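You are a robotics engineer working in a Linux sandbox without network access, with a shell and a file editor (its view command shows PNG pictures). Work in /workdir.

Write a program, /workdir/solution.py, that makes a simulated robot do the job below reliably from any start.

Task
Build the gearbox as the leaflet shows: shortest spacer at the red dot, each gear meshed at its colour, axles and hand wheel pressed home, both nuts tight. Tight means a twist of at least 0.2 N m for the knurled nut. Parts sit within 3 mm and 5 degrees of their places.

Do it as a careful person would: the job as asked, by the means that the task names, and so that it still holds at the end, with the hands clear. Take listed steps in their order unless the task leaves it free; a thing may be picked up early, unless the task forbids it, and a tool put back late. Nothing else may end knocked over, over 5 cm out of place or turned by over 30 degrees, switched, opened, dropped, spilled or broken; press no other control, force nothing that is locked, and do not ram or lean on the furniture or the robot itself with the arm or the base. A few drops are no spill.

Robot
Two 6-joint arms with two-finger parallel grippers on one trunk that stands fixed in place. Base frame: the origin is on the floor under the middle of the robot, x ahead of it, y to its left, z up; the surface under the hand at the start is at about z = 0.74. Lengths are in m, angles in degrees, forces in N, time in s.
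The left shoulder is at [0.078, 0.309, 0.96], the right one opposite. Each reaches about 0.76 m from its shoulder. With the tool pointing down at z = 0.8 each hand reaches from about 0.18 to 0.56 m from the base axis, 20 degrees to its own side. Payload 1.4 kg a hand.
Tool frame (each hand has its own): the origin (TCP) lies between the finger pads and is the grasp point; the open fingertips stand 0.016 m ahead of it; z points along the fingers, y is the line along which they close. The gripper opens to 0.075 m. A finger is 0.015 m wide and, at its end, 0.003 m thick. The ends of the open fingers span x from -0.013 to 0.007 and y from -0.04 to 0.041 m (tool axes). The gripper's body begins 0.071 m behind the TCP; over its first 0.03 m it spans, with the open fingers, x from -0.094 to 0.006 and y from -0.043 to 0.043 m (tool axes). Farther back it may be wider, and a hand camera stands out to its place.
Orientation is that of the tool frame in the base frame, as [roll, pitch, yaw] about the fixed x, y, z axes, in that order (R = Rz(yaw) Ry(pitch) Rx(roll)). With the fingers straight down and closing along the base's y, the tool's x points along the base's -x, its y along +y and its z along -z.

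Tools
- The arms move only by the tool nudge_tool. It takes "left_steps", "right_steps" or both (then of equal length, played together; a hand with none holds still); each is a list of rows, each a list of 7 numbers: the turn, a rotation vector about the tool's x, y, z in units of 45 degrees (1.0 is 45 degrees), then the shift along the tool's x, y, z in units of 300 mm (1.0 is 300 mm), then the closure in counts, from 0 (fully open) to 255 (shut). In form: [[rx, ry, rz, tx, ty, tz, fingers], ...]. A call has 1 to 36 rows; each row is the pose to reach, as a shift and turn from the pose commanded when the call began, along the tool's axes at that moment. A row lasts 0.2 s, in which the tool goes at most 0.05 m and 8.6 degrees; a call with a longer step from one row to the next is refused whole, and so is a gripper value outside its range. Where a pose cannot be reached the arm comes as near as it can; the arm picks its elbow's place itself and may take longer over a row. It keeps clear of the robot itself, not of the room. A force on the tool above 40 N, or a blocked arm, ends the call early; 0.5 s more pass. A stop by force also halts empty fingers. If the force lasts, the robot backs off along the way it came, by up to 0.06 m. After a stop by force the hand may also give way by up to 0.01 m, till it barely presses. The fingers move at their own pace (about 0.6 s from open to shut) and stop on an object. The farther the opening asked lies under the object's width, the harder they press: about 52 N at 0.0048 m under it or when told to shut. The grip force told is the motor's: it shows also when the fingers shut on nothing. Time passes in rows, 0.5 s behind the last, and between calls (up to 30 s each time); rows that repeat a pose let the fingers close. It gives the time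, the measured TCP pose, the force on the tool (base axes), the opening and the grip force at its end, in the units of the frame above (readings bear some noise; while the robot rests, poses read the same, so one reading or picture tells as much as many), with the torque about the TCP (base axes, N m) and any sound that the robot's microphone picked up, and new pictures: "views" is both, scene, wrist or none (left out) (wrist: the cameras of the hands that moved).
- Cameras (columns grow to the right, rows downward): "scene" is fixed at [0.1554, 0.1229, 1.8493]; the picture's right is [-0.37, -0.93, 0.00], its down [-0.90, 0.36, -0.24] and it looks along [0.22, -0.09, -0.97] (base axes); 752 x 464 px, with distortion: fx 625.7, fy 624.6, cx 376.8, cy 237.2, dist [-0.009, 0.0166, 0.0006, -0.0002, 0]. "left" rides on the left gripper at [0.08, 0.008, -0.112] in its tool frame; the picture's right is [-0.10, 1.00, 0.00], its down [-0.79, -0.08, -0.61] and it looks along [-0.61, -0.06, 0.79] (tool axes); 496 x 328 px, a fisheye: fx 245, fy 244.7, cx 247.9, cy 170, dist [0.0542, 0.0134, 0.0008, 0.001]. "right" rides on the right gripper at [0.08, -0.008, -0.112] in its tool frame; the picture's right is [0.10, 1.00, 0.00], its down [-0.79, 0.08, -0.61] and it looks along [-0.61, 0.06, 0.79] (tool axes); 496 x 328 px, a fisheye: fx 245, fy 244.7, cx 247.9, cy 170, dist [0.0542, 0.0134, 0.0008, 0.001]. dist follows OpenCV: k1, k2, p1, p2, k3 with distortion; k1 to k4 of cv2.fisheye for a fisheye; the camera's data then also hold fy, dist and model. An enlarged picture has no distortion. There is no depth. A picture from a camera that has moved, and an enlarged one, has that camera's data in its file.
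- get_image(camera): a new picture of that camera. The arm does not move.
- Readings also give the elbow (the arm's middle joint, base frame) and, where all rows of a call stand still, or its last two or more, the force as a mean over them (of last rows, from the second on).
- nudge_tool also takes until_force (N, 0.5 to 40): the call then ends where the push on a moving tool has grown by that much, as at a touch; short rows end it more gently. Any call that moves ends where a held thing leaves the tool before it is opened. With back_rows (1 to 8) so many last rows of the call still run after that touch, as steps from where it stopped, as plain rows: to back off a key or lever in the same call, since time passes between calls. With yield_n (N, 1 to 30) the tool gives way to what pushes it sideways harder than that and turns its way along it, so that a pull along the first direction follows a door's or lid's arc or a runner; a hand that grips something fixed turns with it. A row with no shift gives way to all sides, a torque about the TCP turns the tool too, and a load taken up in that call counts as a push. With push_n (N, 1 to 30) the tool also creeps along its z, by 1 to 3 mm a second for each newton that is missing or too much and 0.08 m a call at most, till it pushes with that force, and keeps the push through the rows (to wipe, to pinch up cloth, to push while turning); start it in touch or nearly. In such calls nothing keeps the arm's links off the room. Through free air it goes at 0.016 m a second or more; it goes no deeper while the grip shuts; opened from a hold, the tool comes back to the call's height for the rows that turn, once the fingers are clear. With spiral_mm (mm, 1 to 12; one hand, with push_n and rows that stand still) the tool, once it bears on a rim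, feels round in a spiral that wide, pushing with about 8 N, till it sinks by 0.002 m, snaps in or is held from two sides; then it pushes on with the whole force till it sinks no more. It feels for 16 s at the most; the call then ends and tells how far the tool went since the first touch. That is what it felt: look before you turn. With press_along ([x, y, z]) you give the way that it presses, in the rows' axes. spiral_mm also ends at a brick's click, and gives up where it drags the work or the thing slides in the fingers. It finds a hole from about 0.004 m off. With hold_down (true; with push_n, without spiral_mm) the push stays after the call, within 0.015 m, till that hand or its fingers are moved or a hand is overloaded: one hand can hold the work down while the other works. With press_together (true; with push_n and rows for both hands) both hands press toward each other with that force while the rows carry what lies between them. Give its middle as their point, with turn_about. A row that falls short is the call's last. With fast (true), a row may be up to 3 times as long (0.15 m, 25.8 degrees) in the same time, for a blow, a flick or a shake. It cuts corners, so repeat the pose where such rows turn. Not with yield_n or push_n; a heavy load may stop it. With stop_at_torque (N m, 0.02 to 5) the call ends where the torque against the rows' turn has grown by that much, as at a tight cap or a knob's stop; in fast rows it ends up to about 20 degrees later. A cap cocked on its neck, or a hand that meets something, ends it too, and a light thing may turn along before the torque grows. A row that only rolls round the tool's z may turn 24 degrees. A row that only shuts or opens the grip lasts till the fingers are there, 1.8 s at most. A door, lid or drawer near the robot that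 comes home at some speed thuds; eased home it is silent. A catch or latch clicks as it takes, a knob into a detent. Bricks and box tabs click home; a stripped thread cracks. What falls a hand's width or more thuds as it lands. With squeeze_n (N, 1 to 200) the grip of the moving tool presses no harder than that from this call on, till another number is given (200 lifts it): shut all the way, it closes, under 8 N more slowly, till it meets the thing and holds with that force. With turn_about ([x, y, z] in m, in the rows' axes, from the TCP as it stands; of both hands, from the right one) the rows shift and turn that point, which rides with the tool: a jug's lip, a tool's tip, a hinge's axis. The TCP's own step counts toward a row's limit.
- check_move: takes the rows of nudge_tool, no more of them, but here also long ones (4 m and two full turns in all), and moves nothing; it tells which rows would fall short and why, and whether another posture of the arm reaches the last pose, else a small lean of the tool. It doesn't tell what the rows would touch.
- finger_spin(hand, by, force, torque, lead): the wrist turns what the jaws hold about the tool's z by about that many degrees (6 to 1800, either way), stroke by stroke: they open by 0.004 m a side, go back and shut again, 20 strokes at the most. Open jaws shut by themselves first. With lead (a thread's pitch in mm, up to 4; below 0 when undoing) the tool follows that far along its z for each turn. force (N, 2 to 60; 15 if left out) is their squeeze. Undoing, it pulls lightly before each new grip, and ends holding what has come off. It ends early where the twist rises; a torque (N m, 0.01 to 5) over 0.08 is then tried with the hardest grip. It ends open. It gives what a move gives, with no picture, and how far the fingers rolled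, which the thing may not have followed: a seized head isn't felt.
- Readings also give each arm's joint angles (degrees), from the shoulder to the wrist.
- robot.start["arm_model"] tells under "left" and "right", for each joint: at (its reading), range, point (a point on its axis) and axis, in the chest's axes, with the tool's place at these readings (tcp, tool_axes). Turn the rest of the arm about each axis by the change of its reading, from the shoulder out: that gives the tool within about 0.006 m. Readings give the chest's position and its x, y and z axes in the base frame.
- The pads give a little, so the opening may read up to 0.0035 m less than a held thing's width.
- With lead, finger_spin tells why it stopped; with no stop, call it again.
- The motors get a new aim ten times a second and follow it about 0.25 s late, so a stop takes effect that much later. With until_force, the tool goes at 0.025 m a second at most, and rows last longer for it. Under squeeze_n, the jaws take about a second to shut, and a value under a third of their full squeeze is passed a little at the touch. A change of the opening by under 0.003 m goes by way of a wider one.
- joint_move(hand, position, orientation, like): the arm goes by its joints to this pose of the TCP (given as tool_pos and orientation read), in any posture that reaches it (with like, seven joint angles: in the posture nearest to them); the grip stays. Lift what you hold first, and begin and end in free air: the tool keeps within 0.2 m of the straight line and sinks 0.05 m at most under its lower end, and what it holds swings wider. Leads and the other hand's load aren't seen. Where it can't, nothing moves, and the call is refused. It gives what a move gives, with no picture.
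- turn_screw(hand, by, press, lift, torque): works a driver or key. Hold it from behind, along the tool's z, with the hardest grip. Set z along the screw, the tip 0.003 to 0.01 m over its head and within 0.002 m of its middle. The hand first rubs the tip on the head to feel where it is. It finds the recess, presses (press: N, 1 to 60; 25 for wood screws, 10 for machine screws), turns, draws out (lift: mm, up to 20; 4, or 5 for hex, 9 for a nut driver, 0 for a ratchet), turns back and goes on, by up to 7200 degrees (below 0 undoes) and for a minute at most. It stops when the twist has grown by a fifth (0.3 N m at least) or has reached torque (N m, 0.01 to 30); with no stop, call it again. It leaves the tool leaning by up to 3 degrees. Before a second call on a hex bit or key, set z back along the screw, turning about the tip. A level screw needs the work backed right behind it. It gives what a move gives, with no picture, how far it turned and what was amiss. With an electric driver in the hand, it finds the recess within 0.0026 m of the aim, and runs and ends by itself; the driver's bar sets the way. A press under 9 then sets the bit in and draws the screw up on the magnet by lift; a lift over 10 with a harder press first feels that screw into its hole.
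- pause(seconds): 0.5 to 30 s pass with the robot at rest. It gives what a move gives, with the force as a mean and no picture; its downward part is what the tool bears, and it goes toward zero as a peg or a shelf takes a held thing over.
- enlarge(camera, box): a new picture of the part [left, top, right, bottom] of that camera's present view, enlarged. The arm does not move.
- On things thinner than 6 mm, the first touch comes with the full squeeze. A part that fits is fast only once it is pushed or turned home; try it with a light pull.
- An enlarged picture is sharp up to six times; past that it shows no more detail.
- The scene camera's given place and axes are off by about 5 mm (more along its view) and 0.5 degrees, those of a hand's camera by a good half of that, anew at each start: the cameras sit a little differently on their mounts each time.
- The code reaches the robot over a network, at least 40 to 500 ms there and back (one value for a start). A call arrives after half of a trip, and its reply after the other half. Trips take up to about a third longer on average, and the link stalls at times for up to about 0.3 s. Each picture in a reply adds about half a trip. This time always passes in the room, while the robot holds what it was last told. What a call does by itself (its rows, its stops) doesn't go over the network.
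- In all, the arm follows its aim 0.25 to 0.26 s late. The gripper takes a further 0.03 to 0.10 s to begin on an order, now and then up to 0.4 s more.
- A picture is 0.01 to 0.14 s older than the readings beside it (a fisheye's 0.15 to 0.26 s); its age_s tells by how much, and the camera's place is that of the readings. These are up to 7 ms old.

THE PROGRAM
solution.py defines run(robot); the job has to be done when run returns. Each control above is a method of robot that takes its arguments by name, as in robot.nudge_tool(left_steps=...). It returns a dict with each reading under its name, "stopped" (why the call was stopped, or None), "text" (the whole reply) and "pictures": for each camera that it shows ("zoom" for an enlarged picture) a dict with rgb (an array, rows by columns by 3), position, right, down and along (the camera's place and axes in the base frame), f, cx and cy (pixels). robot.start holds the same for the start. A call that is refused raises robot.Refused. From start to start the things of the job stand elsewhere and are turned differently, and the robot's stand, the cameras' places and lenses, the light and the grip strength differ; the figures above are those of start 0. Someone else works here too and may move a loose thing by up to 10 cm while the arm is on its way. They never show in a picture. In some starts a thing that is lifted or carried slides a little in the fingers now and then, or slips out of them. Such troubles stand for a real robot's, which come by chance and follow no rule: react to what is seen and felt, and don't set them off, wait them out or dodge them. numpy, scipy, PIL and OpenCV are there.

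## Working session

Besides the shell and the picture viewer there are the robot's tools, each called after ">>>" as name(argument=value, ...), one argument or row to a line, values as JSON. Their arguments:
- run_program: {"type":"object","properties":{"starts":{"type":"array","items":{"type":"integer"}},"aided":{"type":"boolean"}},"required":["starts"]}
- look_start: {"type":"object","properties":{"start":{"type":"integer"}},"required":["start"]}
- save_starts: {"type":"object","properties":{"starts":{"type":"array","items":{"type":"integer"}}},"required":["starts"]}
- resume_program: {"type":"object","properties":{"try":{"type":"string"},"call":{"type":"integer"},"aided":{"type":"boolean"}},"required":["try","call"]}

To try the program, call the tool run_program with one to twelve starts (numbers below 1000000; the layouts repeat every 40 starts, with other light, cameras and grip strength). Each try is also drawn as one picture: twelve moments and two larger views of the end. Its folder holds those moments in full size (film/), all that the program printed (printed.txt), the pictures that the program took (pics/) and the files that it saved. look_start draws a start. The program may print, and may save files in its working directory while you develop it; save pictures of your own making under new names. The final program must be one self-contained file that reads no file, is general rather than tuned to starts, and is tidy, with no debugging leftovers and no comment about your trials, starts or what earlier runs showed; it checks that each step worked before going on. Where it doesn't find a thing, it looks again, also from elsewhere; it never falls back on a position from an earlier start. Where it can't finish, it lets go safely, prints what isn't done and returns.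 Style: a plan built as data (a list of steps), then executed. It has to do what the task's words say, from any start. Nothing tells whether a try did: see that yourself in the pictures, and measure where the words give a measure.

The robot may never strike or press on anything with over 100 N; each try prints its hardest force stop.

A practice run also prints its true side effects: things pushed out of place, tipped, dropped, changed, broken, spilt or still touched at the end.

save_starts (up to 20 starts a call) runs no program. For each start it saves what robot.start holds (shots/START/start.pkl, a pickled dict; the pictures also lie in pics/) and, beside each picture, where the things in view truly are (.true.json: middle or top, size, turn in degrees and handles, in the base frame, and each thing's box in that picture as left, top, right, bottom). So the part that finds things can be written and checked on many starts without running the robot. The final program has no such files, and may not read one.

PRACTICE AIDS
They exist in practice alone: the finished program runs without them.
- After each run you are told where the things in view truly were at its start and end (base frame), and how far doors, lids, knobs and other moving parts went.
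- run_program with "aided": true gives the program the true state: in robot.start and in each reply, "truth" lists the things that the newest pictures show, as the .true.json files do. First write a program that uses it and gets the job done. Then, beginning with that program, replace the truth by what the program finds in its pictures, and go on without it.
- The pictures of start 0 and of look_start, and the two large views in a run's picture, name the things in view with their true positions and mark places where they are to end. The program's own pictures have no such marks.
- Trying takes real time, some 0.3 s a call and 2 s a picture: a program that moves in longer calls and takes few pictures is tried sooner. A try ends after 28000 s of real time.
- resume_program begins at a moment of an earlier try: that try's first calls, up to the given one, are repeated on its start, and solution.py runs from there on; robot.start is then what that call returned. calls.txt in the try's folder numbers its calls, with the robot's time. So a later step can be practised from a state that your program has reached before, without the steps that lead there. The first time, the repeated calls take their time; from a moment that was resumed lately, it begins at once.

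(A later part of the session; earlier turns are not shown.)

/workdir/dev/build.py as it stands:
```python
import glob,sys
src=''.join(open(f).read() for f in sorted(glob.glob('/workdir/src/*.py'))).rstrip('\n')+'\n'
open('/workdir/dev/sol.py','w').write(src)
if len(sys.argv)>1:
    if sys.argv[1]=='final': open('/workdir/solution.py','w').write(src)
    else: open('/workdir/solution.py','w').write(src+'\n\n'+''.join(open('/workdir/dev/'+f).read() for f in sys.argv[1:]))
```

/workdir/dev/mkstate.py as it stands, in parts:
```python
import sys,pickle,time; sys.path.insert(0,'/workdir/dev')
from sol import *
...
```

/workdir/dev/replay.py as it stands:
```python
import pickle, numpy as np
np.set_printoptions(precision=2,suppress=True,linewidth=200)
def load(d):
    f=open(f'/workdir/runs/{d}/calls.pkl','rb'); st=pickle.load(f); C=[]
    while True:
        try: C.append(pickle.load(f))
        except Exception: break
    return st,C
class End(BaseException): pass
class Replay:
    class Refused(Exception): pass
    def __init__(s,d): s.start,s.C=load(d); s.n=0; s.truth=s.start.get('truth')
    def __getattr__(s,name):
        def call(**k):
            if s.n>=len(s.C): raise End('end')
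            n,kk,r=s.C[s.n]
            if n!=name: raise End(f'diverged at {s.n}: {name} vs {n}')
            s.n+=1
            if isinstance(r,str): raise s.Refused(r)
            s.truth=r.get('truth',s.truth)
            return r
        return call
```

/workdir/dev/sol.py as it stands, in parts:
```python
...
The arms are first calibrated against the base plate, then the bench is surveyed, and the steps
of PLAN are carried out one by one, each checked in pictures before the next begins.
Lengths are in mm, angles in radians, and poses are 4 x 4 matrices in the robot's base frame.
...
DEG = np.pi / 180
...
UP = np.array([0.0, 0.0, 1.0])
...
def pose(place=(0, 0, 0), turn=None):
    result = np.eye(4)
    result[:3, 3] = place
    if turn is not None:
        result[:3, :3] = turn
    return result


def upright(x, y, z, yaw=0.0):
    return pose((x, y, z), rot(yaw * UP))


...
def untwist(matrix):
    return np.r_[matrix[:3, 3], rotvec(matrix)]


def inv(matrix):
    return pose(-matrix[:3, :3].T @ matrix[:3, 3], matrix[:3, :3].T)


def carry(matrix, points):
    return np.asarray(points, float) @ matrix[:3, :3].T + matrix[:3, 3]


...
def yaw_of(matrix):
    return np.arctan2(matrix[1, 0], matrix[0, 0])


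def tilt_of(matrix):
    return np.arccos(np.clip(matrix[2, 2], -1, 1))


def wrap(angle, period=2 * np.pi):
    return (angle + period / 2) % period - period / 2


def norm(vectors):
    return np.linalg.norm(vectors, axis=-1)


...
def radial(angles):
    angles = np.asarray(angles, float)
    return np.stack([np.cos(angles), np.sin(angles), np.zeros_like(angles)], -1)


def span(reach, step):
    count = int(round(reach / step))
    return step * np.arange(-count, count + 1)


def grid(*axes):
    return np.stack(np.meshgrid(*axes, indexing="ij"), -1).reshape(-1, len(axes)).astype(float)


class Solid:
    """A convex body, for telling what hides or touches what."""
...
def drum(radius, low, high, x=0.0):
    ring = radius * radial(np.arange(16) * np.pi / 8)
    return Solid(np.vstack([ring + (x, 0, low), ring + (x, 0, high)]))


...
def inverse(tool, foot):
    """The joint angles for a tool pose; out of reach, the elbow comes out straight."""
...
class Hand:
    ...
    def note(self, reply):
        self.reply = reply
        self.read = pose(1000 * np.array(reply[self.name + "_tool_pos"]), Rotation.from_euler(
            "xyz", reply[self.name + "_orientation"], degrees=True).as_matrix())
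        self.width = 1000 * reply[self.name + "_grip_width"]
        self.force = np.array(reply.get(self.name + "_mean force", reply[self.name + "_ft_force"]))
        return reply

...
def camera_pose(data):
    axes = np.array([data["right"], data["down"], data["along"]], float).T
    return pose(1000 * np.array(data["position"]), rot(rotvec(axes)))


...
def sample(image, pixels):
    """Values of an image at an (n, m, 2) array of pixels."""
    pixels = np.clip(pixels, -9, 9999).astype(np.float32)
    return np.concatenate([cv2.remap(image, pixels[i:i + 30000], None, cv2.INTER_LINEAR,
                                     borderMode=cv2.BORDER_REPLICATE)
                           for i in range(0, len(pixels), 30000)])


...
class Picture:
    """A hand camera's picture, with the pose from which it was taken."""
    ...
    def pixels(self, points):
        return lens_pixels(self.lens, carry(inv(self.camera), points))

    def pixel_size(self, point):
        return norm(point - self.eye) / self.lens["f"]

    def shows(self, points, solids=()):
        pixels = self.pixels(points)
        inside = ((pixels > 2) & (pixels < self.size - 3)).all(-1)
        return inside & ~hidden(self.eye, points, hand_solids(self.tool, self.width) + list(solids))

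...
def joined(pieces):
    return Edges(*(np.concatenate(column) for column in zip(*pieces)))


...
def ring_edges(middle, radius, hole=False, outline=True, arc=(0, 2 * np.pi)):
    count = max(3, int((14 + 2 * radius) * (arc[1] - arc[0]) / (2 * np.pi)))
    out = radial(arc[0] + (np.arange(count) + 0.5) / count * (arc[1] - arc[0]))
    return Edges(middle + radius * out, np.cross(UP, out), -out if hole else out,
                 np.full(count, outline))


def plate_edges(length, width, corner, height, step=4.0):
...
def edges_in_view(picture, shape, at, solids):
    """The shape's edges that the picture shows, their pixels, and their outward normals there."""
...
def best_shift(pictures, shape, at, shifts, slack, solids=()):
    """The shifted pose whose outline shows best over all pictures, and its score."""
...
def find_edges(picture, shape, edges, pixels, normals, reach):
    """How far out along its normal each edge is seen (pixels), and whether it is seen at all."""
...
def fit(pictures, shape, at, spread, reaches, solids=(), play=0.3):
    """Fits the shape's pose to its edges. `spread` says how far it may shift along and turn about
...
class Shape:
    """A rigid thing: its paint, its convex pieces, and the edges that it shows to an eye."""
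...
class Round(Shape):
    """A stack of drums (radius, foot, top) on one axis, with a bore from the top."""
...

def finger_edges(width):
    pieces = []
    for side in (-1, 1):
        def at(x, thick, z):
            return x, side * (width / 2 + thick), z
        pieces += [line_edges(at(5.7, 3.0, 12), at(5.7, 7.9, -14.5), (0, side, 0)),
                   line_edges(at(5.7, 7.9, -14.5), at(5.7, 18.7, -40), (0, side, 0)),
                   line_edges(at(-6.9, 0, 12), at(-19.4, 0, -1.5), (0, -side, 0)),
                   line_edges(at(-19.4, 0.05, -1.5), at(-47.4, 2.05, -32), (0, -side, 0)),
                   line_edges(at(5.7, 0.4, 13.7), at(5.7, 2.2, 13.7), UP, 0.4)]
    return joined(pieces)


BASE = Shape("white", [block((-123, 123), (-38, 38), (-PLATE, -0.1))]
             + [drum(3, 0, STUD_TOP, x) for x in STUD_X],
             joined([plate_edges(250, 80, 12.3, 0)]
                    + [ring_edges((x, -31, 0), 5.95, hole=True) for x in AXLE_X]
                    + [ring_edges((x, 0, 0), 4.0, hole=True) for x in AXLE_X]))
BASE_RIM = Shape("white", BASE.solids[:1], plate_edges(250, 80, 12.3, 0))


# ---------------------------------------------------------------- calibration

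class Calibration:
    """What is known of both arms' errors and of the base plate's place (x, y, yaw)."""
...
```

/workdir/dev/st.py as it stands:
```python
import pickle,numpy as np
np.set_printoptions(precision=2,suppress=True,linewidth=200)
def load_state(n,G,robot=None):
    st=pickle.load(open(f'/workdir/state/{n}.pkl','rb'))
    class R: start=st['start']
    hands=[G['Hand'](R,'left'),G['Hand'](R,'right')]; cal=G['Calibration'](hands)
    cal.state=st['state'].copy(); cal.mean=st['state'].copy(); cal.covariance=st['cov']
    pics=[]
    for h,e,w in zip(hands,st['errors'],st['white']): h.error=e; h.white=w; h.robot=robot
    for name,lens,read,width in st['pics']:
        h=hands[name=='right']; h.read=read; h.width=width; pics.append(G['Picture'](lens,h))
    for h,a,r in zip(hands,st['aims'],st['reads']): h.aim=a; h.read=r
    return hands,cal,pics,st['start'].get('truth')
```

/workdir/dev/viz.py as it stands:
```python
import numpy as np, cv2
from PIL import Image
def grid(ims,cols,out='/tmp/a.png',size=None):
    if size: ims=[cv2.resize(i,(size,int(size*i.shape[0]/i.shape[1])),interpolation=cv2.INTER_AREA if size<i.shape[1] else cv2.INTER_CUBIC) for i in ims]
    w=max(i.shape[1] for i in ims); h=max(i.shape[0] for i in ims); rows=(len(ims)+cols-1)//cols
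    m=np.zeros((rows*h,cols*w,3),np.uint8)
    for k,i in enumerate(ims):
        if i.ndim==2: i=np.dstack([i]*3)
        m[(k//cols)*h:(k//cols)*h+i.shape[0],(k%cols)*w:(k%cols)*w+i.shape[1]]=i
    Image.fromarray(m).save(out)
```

View /tmp/a.png

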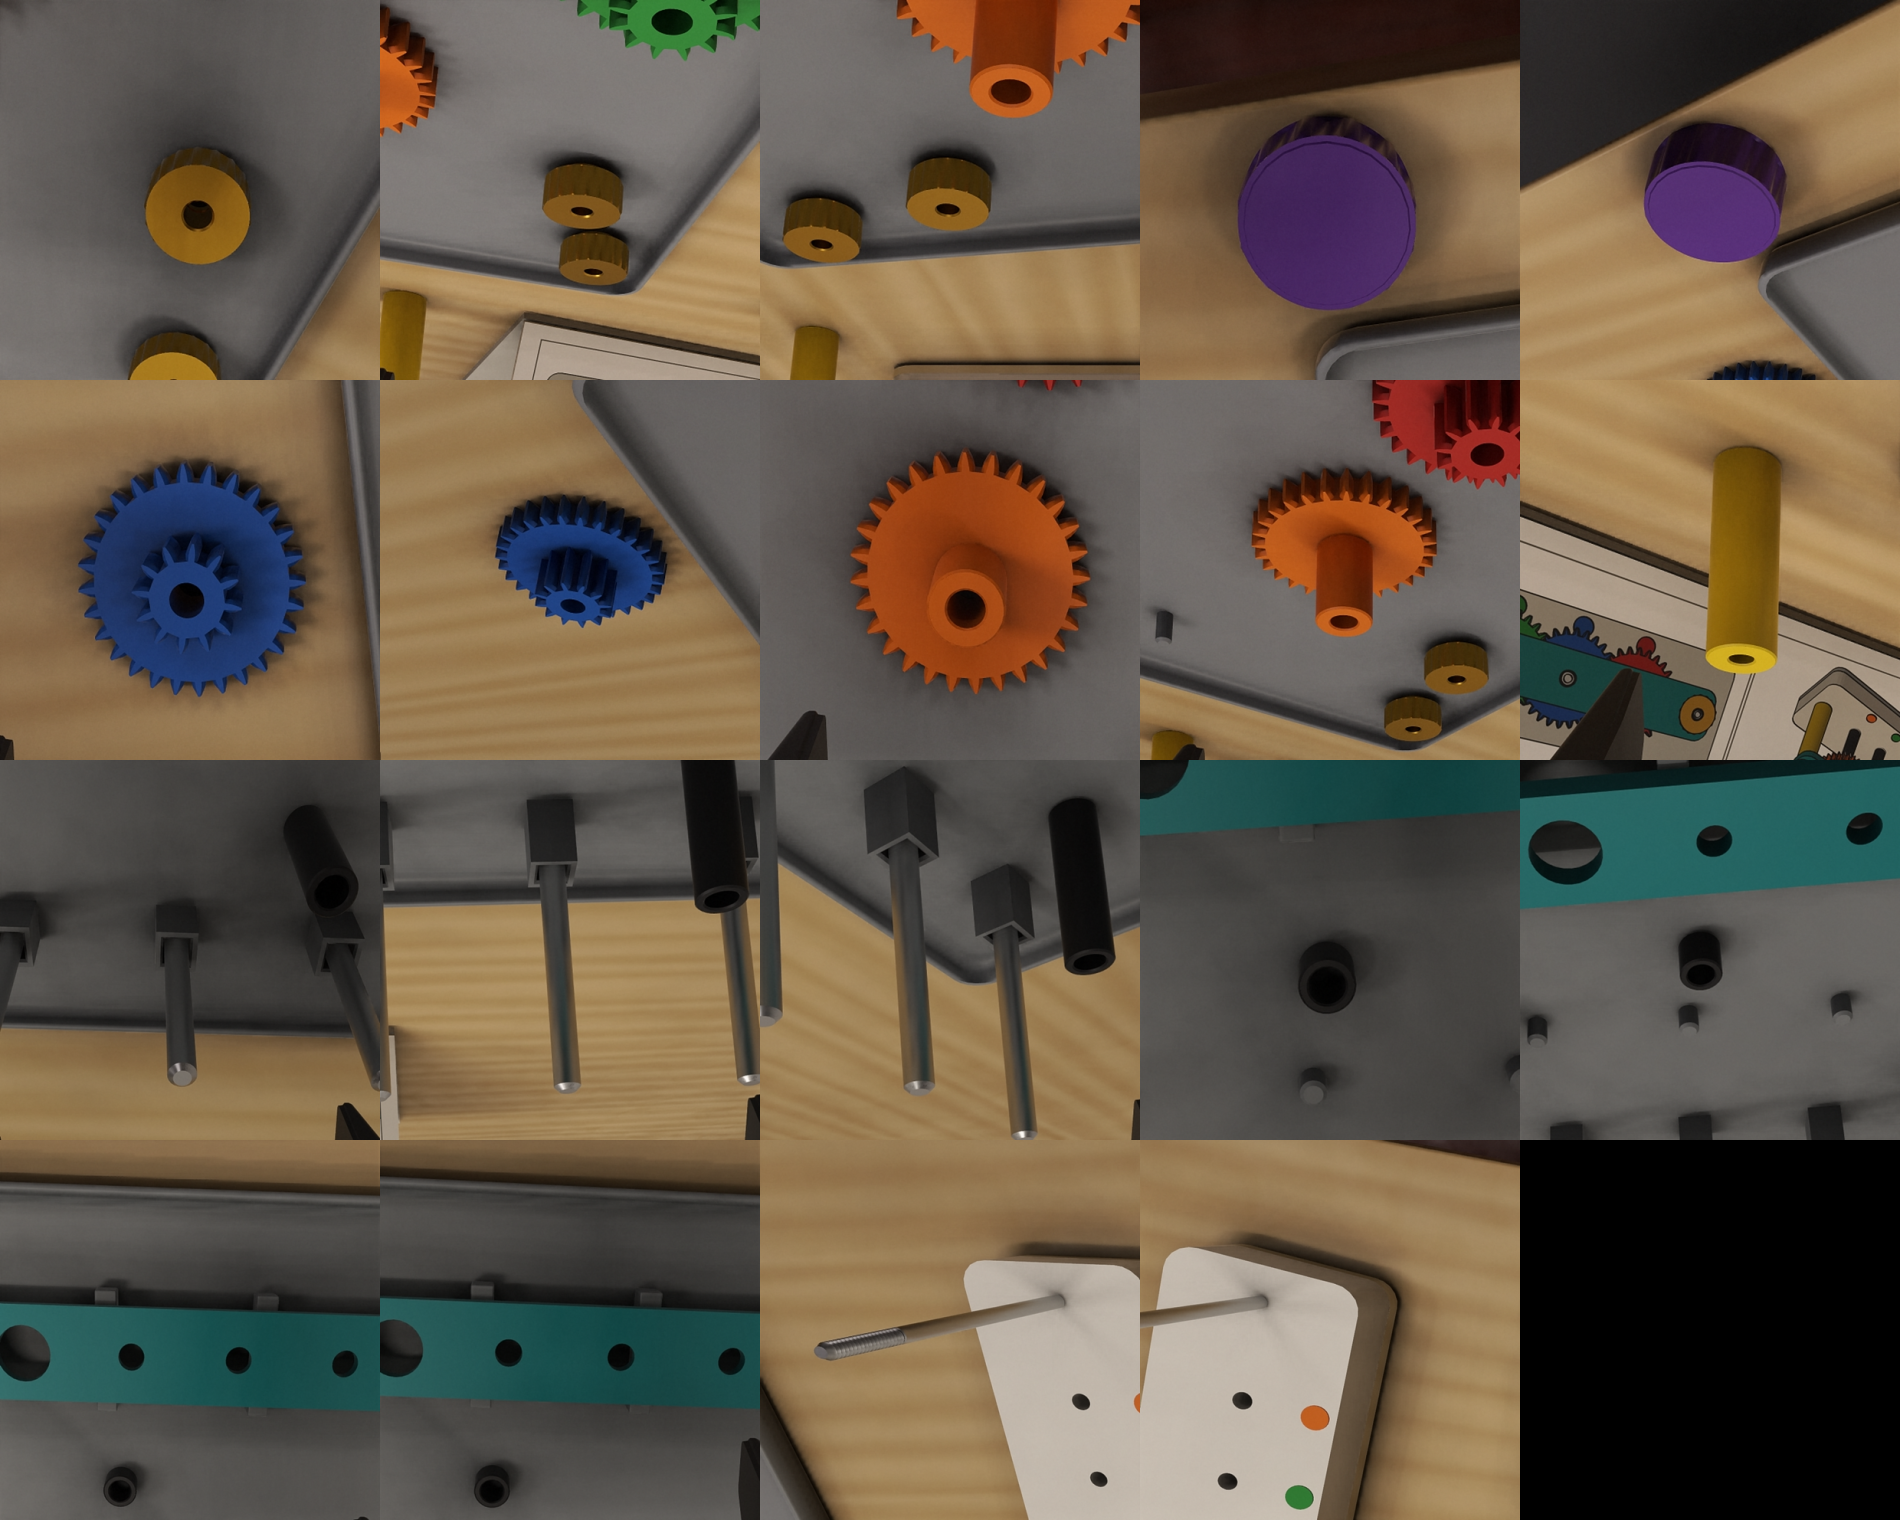

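```bash
cd /workdir; cat >> dev/viz.py <<'E'
def overlay(G,p,items,crop=None,scale=2,gain=1.0):
    im=cv2.resize(np.clip(p.lens['rgb']*float(gain),0,255).astype(np.uint8),None,fx=scale,fy=scale,interpolation=cv2.INTER_CUBIC); allp=[]
    for it in items:
        shape,at=it[:2]; sol=it[2] if len(it)>2 else ()
        e,px,n=G['edges_in_view'](p,shape,at,sol)
        for q,o in zip(px,e.outline):
            q=(q+.5)*scale-.5; allp.append(q)
            cv2.circle(im,(int(q[0]*16),int(q[1]*16)),14,(0,255,0) if o else (255,255,0),-1,cv2.LINE_AA,4)
    if crop and allp:
        a=np.array(allp); c=(a.min(0)+a.max(0))/2; h=np.ptp(a,axis=0).max()/2+crop
        im=cv2.getRectSubPix(im,(int(2*h),int(2*h)),(float(c[0]),float(c[1])))
    return im
E
cat > /tmp/v.py <<'E'
import sys,pickle; sys.path.insert(0,'/workdir/dev')
from sol import *
import viz
from st import load_state
from scipy.optimize import minimize
hands,cal,pics,truth=load_state(0,globals())
P={}
for name,hn,lens,read,width in pickle.load(open('runs/010_start0/close.pkl','rb')):
    h=hands[hn=='right']; h.read=read; h.width=width; P.setdefault(name,[]).append(Picture(lens,h))
def cost(pp,shape,at):
    f=fit(pp,shape,at,[3,3,.5,0,0,0],(1,.6),play=.3); c=[]
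    for p in pp:
        g=fit([p],shape,f.pose,[.3,.3,0,0,0,0],(.6,))
        e,px,n=edges_in_view(p,shape,g.pose,()); m,s=find_edges(p,shape,e,px,n,1/p.pixel_size(at[:3,3]))
        c.append(np.where(s,np.minimum(np.abs(m)*p.pixel_size(at[:3,3]),.6),.6))
    return np.concatenate(c).mean(),f.pose
ims=[]
for name,mk,x0,at in (('nut',lambda v:Round('brass',[(v[0],0,v[1])],v[2]),[12,12,3.5],(462,-155,744)),
   ('wheel',lambda v:Round('purple',[(v[0],0,v[1])]),[22,20],(258,-352,740)),
   ('spacer',lambda v:Round('black',[(v[0],0,v[1])],v[2]),[7,12,4.8],(383,295,744)),
   ('pillar',lambda v:Round('yellow',[(v[0],0,v[1])],v[2]),[10,62,3.6],(568,-32,740))):
    at=upright(*at); pp=P[name]; x=np.array(x0,float)
    at,s=best_shift(pp,mk(x),at,grid(span(14,1),span(14,1),(0,)),1.5); at=fit(pp,mk(x),at,[5,5,.5,0,0,0],(3,2,1)).pose
    c,at=cost(pp,mk(x),at)
    for st in (2,1,1,.5,.25,.12):
        for i in range(len(x)):
            for d in (-st,st):
                y=x.copy(); y[i]+=d; c2,a2=cost(pp,mk(y),at)
                if c2<c: c,at,x=c2,a2,y
    print(name,round(s,2),x,round(c,3),at[:3,3])
    ims+=[viz.overlay(globals(),p,[(mk(x),at)],20,gain=1.5) for p in pp]
viz.grid(ims,4,'/tmp/a.png',size=350)
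E
time python3 /tmp/v.py
```

```text
nut 0.67 [12.38 10.13  2.5 ] 0.301 [ 460.85 -155.32  744.42]
wheel 0.39 [21.88 15.5 ] 0.294 [ 263.98 -353.97  736.  ]
spacer 0.89 [ 7.   10.88  6.93] 0.292 [383.94 293.35 742.51]
pillar 0.5 [10.   61.38  3.35] 0.157 [564.69 -28.4  736.52]
real	0m3.238s
user	0m3.305s
sys	0m0.115s
```

View /tmp/a.png

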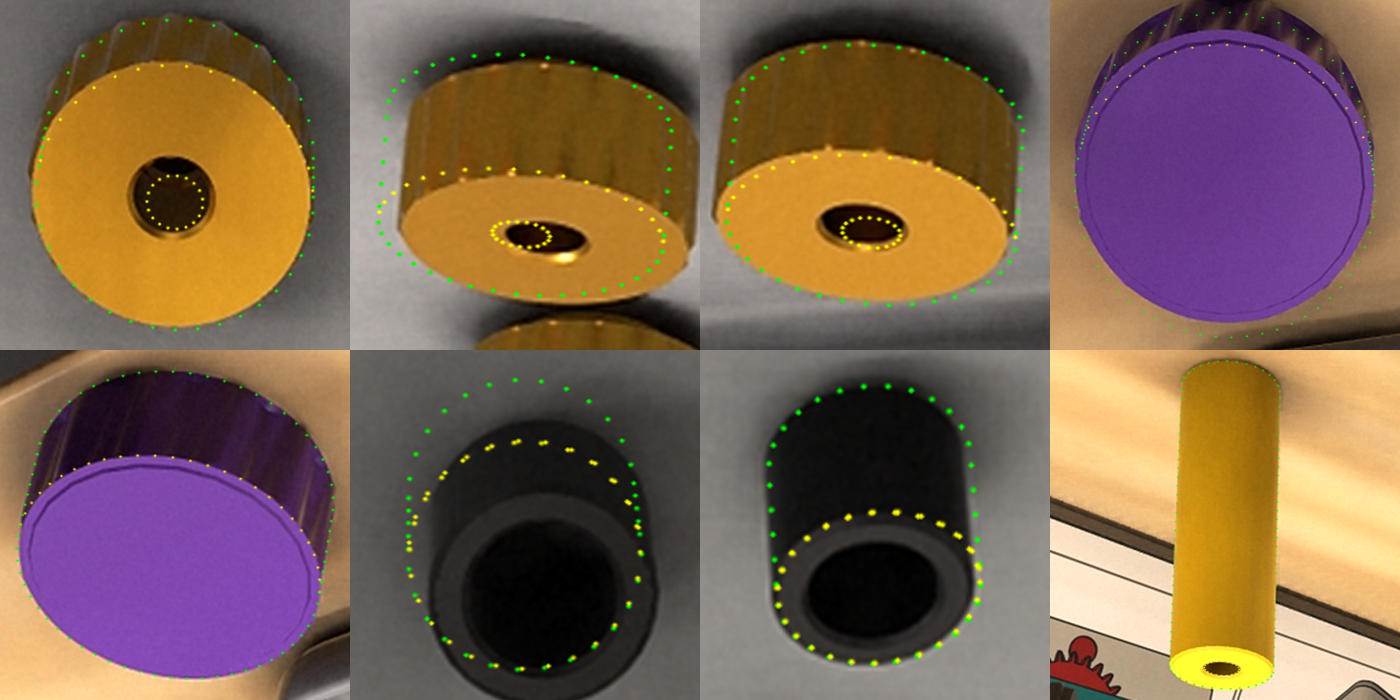

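```bash
cd /workdir; cat > /tmp/v.py <<'E'
import sys,pickle; sys.path.insert(0,'/workdir/dev')
from sol import *
import viz
from st import load_state
from replay import load
hands,cal,pics,truth=load_state(0,globals())
st,C=load('010_start0')
for i,(n,k,r) in enumerate(C):
    if n=='enlarge':
        h=hands[k['camera']=='right']; h.note(C[i-1][2]); a=h.read; b=camera_pose(r['pictures']['zoom'])@inv(h.read_mount)
        d=untwist(inv(a)@b); print(k['camera'],d[:3],d[3:]/DEG,r['pictures']['zoom'].get('age_s'),inverse(b,h.foot)/DEG)
print(C[2][2]['text'])
for h in hands: print(h.error/np.r_[[DEG]*10,1,1,1,[DEG]*3,1,1,1,[DEG]*3]); print(np.sqrt(np.diag(cal.covariance))[cal.slots[h]]/np.r_[[DEG]*10,1,1,1,[DEG]*3,1,1,1,[DEG]*3])
P={}
for name,hn,lens,read,width in pickle.load(open('runs/010_start0/close.pkl','rb')):
    h=hands[hn=='right']; h.read=read; h.width=width; P.setdefault(name,[]).append(Picture(lens,h))
ims=[]
for name,sh,at in (('nut',Round('brass',[(12,0,10)],3.8),(462,-155,744)),('wheel',Round('purple',[(22,0,16)]),(262,-352,740)),('spacer',Round('black',[(7,0,12)],5.3),(383,295,744))):
    for p in P[name]:
        a,s=best_shift([p],sh,upright(*at),grid(span(14,1),span(14,1),(0,)),1.5)
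        f=fit([p],sh,a,[5,5,0,0,0,0],(3,2,1,.5)); g=fit([p],sh,f.pose,[9,9,9,0,0,0],(2,1,.5,.3,.3))
        print(name,f.pose[:3,3],round(f.support,2),g.pose[:3,3],round(g.support,2),norm(p.eye-g.pose[:3,3]).round())
        ims.append(viz.overlay(globals(),p,[(sh,g.pose)],20,gain=1.5))
viz.grid(ims,4,'/tmp/a.png',size=350)
E
time python3 /tmp/v.py
```

```text
right [ 0.78 -0.25  0.82] [0.03 0.03 0.05] 0.232 [ 21.14  37.4  -12.5  -31.98   3.37  -0.09]
right [-0.33 -0.29  0.1 ] [-0.04 -0.01 -0.01] 0.246 [ 38.46 -25.08  66.49 -84.61 -16.69 -20.36]
right [ 0.03 -0.04  0.31] [-0.07  0.02  0.02] 0.242 [-10.95  12.67  27.08 -49.74  41.73  78.88]
right [-0.11 -0.05 -0.  ] [ 0.03 -0.01  0.03] 0.241 [-13.45  -2.36  40.8  -40.24   3.07   0.12]
right [ 0.09 -0.05  0.03] [-0.04 -0.03 -0.03] 0.244 [ 36.45 -32.32  52.12 -21.58 -25.73 -75.53]
right [ 0.17 -0.03 -0.21] [ 0.   -0.02  0.03] 0.256 [-14.68  31.48  -2.85 -22.74  -0.48  -0.25]
right [-0.15  0.01 -0.18] [0.06 0.04 0.02] 0.246 [ 24.87 -31.29  57.08 -44.05 -31.77 -52.38]
right [-0.08 -0.01  0.1 ] [0.02 0.03 0.02] 0.229 [ 12.84  39.32 -14.09 -19.09   4.11   1.54]
right [0.06 0.08 0.59] [-0.04 -0.01  0.01] 0.232 [-16.03 -26.25  56.02 -56.16  32.15  42.28]
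right [-0.14 -0.22  0.3 ] [-0.06  0.02  0.03] 0.238 [ 29.86  16.63  24.33 -80.92   6.24  -0.77]
left [-0.06  0.18  0.1 ] [0.05 0.01 0.01] 0.239 [  5.46  38.89 -14.43 -31.17  -0.74   1.82]
left [-0.04 -0.12 -0.1 ] [-0.11  0.06 -0.03] 0.22 [  4.72  -2.67  52.33 -91.03   0.28   2.27]
left [-0.35  0.15 -0.09] [-0.06  0.03  0.06] 0.235 [-12.41  20.97  17.09 -51.57  35.69  64.26]
left [-0.18  0.13 -0.22] [ 0.04  0.04 -0.06] 0.22 [ -0.96  25.89   7.17 -29.73  -0.39   2.52]
left [ 0.   -0.09 -0.05] [ 0.01 -0.02  0.02] 0.213 [ -2.47 -31.1   51.67 -49.31   0.31   3.11]
left [0.28 0.07 0.17] [-0.06  0.03 -0.02] 0.233 [  3.67  25.31   0.68 -14.13   0.05   3.38]
left [ 0.23  0.2  -0.25] [-0.04  0.05 -0.03] 0.226 [  1.14  24.99   1.66 -10.07   1.74   6.81]
left [ 0.01  0.06 -0.29] [-0.01 -0.01  0.02] 0.225 [  0.93  34.41   1.87 -11.66   0.3    1.95]
left [0.03 0.28 0.42] [ 0.02 -0.02  0.01] 0.214 [15.6  24.82 16.83 -7.56  5.82  5.35]
5.23 times; it has an f, cx and cy of its own
[-0.68 -0.14  0.43 -3.09  0.79 -1.35  0.06  0.    0.39  1.04 -0.54  0.3  -0.98  0.18  0.14 -0.23 -8.13 -1.25 -4.5   0.03 -1.17 -0.01]
[0.48 0.14 0.29 0.18 0.04 0.16 0.01 0.05 0.08 0.17 0.28 0.17 0.15 0.04 0.09 0.12 8.84 8.49 0.81 0.07 0.11 0.1 ]
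[ 0.47 -0.13 -0.04  2.23 -2.6  -1.6   0.05  0.05  0.36  0.03 -4.58  0.54 -0.46 -0.04  0.28  0.01  8.13  1.25 -6.93 -0.44 -0.9   0.01]
[0.48 0.16 0.31 0.15 0.04 0.15 0.01 0.05 0.09 0.17 0.27 0.17 0.16 0.04 0.09 0.12 8.84 8.49 0.79 0.08 0.08 0.1 ]
nut [ 460.39 -155.86  744.  ] 0.41 [ 457.45 -156.83  751.88] 0.85 247.0
nut [ 461.74 -152.87  744.  ] 0.49 [ 450.75 -154.96  749.59] 0.8 330.0
nut [ 461.79 -155.85  744.  ] 0.45 [ 458.68 -163.58  749.04] 0.86 314.0
wheel [ 261.01 -353.42  740.  ] 0.37 [ 263.13 -354.01  731.83] 0.77 270.0
wheel [ 261.49 -350.8   740.  ] 0.28 [ 265.61 -355.27  733.64] 0.78 342.0
spacer [386.12 294.23 744.  ] 0.54 [388.21 294.21 737.12] 0.66 265.0
spacer [381.23 293.06 744.  ] 0.57 [386.43 292.9  739.17] 0.64 341.0
real	0m1.269s
user	0m1.367s
sys	0m0.111s
```

```bash
cd /workdir; cat > /tmp/v.py <<'E'
import sys,pickle; sys.path.insert(0,'/workdir/dev')
from sol import *
import viz
from st import load_state
hands,cal,pics,truth=load_state(0,globals())
P={}
for name,hn,lens,read,width in pickle.load(open('runs/010_start0/close.pkl','rb')):
    h=hands[hn=='right']; h.read=read; h.width=width; P.setdefault(name,[]).append(Picture(lens,h))
print([ (t['name'],t['size']) for t in truth if 'gearbox gear' in t['name']])
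ims=[]
for p,c,g in ((P['orange'][0],(418.5,-236.5,752),1.2),(P['blue'][0],(373,-408.5,762),2.5)):
    s=span(34,.1); Q=grid(s,s,(0,))+c
    im=np.clip(g*sample(p.lens['rgb'].astype(np.float32),p.pixels(Q).reshape(len(s),len(s),2)),0,255).astype(np.uint8)
    im[40::50,40::50]=255; im[41::50,40::50]=255; im[40::50,41::50]=255
    ims.append(im)
for p,g in ((P['orange'][1],1.4),(P['blue'][1],3.5)):
    ims.append(cv2.resize(np.clip(p.lens['rgb'][100:360,140:400]*g,0,255).astype(np.uint8),(681,681),interpolation=cv2.INTER_CUBIC))
viz.grid(ims,2,'/tmp/a.png')
E
time python3 /tmp/v.py
```

```text
[('red gearbox gear', [0.059, 0.059, 0.022]), ('blue gearbox gear', [0.059, 0.059, 0.022]), ('green gearbox gear', [0.059, 0.059, 0.022]), ('orange gearbox gear', [0.059, 0.059, 0.034])]
real	0m1.242s
user	0m1.477s
sys	0m0.108s
```

View /tmp/a.png

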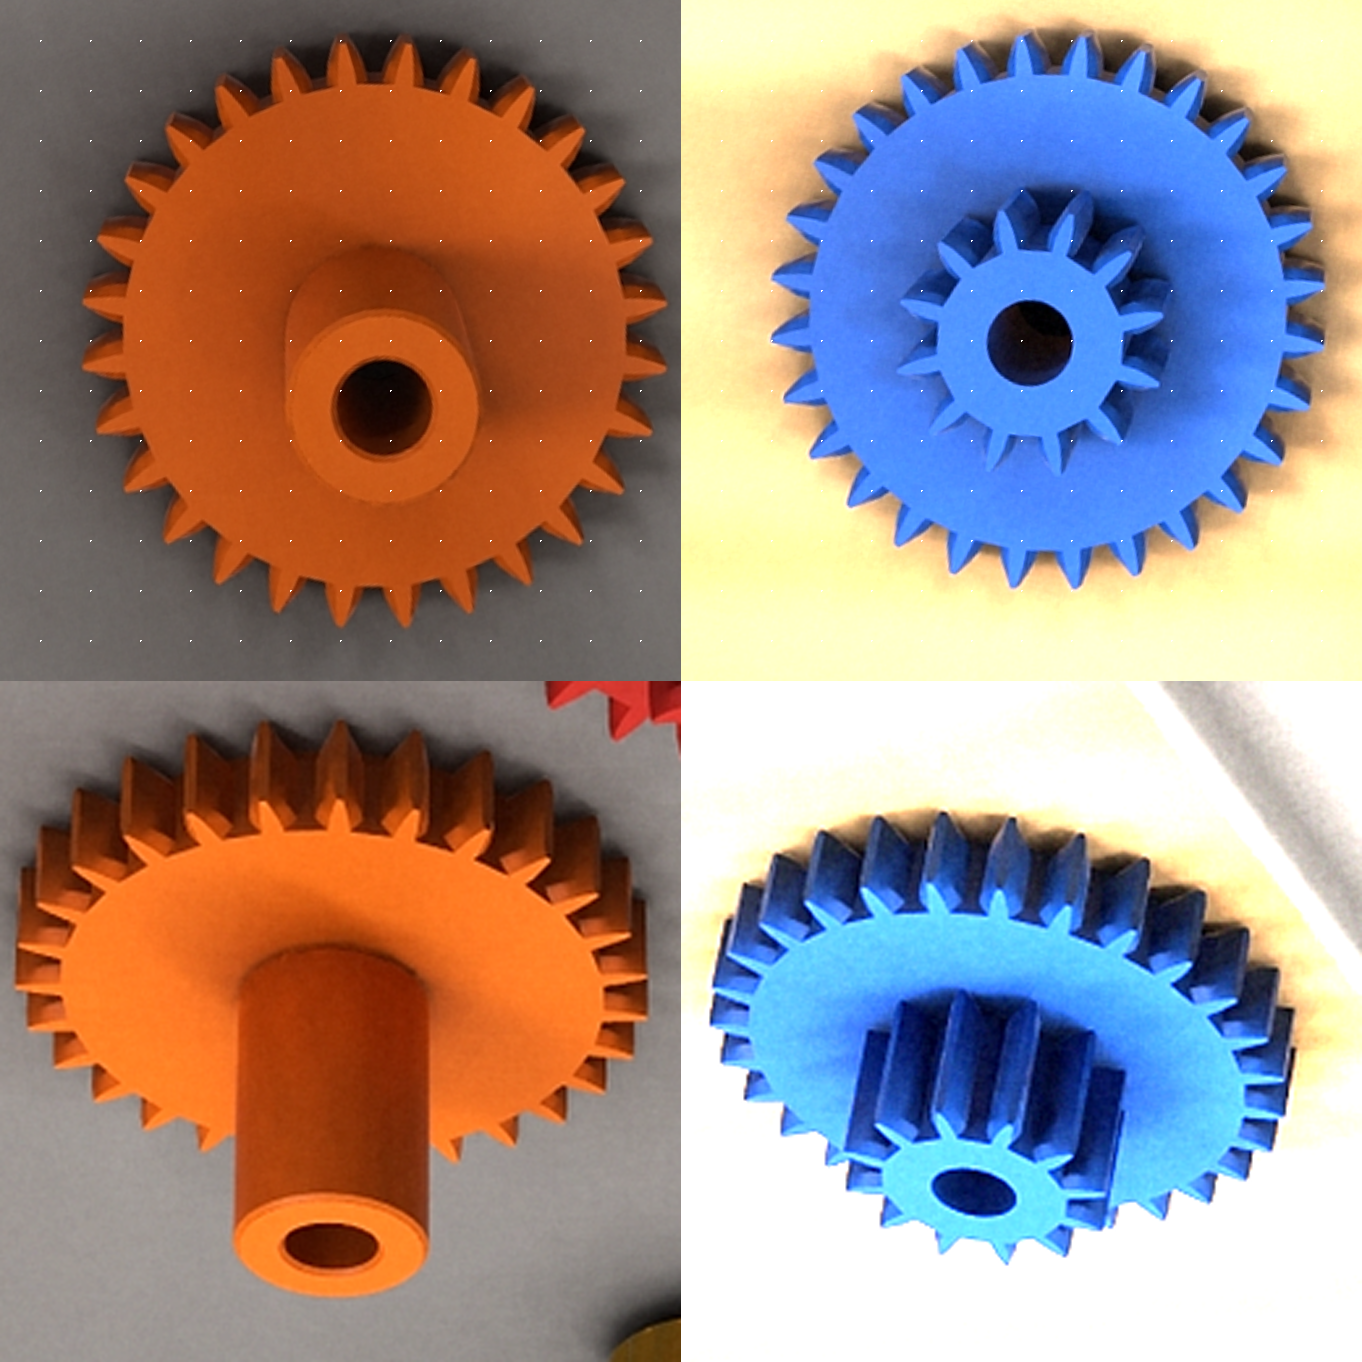

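```bash
cd /workdir; python3 - <<'E'
s=open('src/40_shapes.py').read()
s=s.replace('''def finger_edges(width):''','''class Rod(Round):
    """A steel rod with chamfered ends."""

    def __init__(self, radius, length, chamfer=1.5):
        super().__init__("steel", [(radius, chamfer, length - chamfer)])
        self.solids = [Solid(np.vstack([self.corners, drum(radius - chamfer, 0, length).corners]))]
        self.corners, self.height = self.solids[0].corners, length
        self.cap = ring_edges(length * UP, radius - chamfer, outline=False)

    def all_edges(self, eye):
        return joined([super().all_edges(eye), self.cap])


Teeth = namedtuple("Teeth", "count root top")
WHEEL_TEETH = Teeth(28, 25.4, 8.0)
PINION_TEETH = Teeth(12, 9.4, 22.0)
TOOTH = 4.2                     # a tooth's length


def tooth_edges(teeth):
    """The rim of a toothed wheel's upper face; one tooth points along x."""
    pieces, pitch, half = [], 2 * np.pi / teeth.count, 1.3 / teeth.root
    for angle in pitch * np.arange(teeth.count):
        pieces.append(ring_edges(teeth.top * UP, teeth.root, outline=False,
                                 arc=(angle + half, angle + pitch - half)))
    return joined(pieces)


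class Gear(Shape):
    """A toothed wheel that carries a pinion or a plain hub."""

    def __init__(self, paint, hub=None):
        self.teeth = [WHEEL_TEETH] if hub else [WHEEL_TEETH, PINION_TEETH]
        self.hub = Round(paint, [hub], 4.9) if hub else None
        rims = [tooth_edges(teeth) for teeth in self.teeth]
        if not hub:
            rims.append(ring_edges(PINION_TEETH.top * UP, 4.3, hole=True, outline=False))

        def drums(tooth):
            return [(WHEEL_TEETH.root + tooth, 0, WHEEL_TEETH.top),
                    hub or (PINION_TEETH.root + tooth, WHEEL_TEETH.top, PINION_TEETH.top)]
        super().__init__(paint, [drum(*d) for d in drums(TOOTH)], joined(rims))
        self.plain = Round(paint, drums(0.7 * TOOTH))
        self.radius = WHEEL_TEETH.root + TOOTH

    def all_edges(self, eye):
        if not self.hub:
            return self.fixed_edges
        edges = joined([self.fixed_edges, self.hub.all_edges(eye)])
        return edges._replace(outline=edges.outline & False)

    def phased(self, picture, at, solids=()):
        """The pose turned about its axis so that the teeth lie as the picture shows them."""
        turns, colours = np.arange(0, 90, 0.25) * DEG, np.log(picture.rgb + 10)
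        merit = np.zeros(len(turns))
        solids = list(solids) + [(at, solid) for solid in self.solids]
        angles = np.arange(0, 360, 1.0) * DEG
        for teeth in self.teeth:
            face, ring = (carry(at, (teeth.root + out) * radial(angles) + (teeth.top + 0.05) * UP)
                          for out in (-1.5, 1.6))
            seen = picture.shows(ring, solids) & picture.shows(face, solids)
            if seen.sum() < 40:
                continue
            face, ring = sample(colours, picture.pixels(np.array([face[seen], ring[seen]])))
            flat = np.exp(-norm(face - ring) / 0.25)
            wave = ((flat - flat.mean()) * np.exp(1j * teeth.count * angles[seen])).mean()
            merit += (wave * np.exp(-1j * teeth.count * turns)).real
        return at @ upright(0, 0, 0, wrap(turns[merit.argmax()], np.pi / 2))


def finger_edges(width):''')
s=s.replace('''BASE_RIM = Shape("white", BASE.solids[:1], plate_edges(250, 80, 12.3, 0))
''','''BASE_RIM = Shape("white", BASE.solids[:1], plate_edges(250, 80, 12.3, 0))
AXLE = Rod(4, 88)
PILLAR = Round("yellow", [(10, 0, 62)], 3.5)
NUT = Round("brass", [(12.4, 0, 10)], 3.8)
HAND_WHEEL = Round("purple", [(21.6, 0, 16)])
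''')
open('src/40_shapes.py','w').write(s)
E
python3 dev/build.py
cat > /tmp/v.py <<'E'
import sys,pickle; sys.path.insert(0,'/workdir/dev')
from sol import *
import viz
from st import load_state
hands,cal,pics,truth=load_state(0,globals())
P={}
for name,hn,lens,read,width in pickle.load(open('runs/010_start0/close.pkl','rb')):
    h=hands[hn=='right']; h.read=read; h.width=width; P.setdefault(name,[]).append(Picture(lens,h))
ims=[]
for name,sh,at in (('blue',Gear('blue'),(373,-408,740)),('orange',Gear('orange',(9,8,34)),(418,-236,744)),('axle',AXLE,(485,342,744))):
    for p in P[name]:
        a,s=best_shift([p],sh,upright(*at),grid(span(14,.7),span(14,.7),(0,)),1.5 if name=='axle' else 3)
        if name!='axle': a=sh.phased(p,a)
        g=fit([p],sh,a,[9,9,9,.01,.01,0],(2,1.5,1,.5,.3,.3))
        if name!='axle': g=fit([p],sh,sh.phased(p,g.pose),[9,9,9,.01,.01,0],(1,.5,.3,.3))
        print(name,a[:3,3],round(s,2),g.pose[:3,3],round(g.support,2),yaw_of(g.pose)/DEG,tilt_of(g.pose)/DEG)
        ims.append(viz.overlay(globals(),p,[(sh,g.pose)],20,gain=1.8))
viz.grid(ims,4,'/tmp/a.png',size=450)
E
time python3 /tmp/v.py
```

```text
blue [ 373.  -407.3  740. ] 0.82 [ 373.74 -408.11  737.65] 1.0 43.74976920849186 0.3415676936383076
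blue [ 373.7 -406.6  740. ] 0.94 [ 375.98 -407.49  737.69] 0.98 -45.99993413642733 0.4153016356448039
orange [ 418.  -232.5  744. ] 0.87 [ 418.61 -233.04  741.55] 0.8 -32.49981241540465 0.25077141404605024
orange [ 416.6 -236.   744. ] 1.0 [ 420.26 -233.53  740.76] 0.78 32.000660831801255 0.41865319243611016
axle [492.  338.5 744. ] 0.78 [490.42 338.98 749.32] 0.6 -0.0004500582186595716 0.6866436960524264
axle [476.6 337.1 744. ] 0.87 [483.36 338.23 739.91] 0.64 -0.0027463965604155346 2.1931946470484016
axle [496.9 349.7 744. ] 0.85 [488.57 337.47 755.32] 0.69 7.652434243972907e-05 0.13440301662734744
real	0m1.467s
user	0m1.614s
sys	0m0.068s
```

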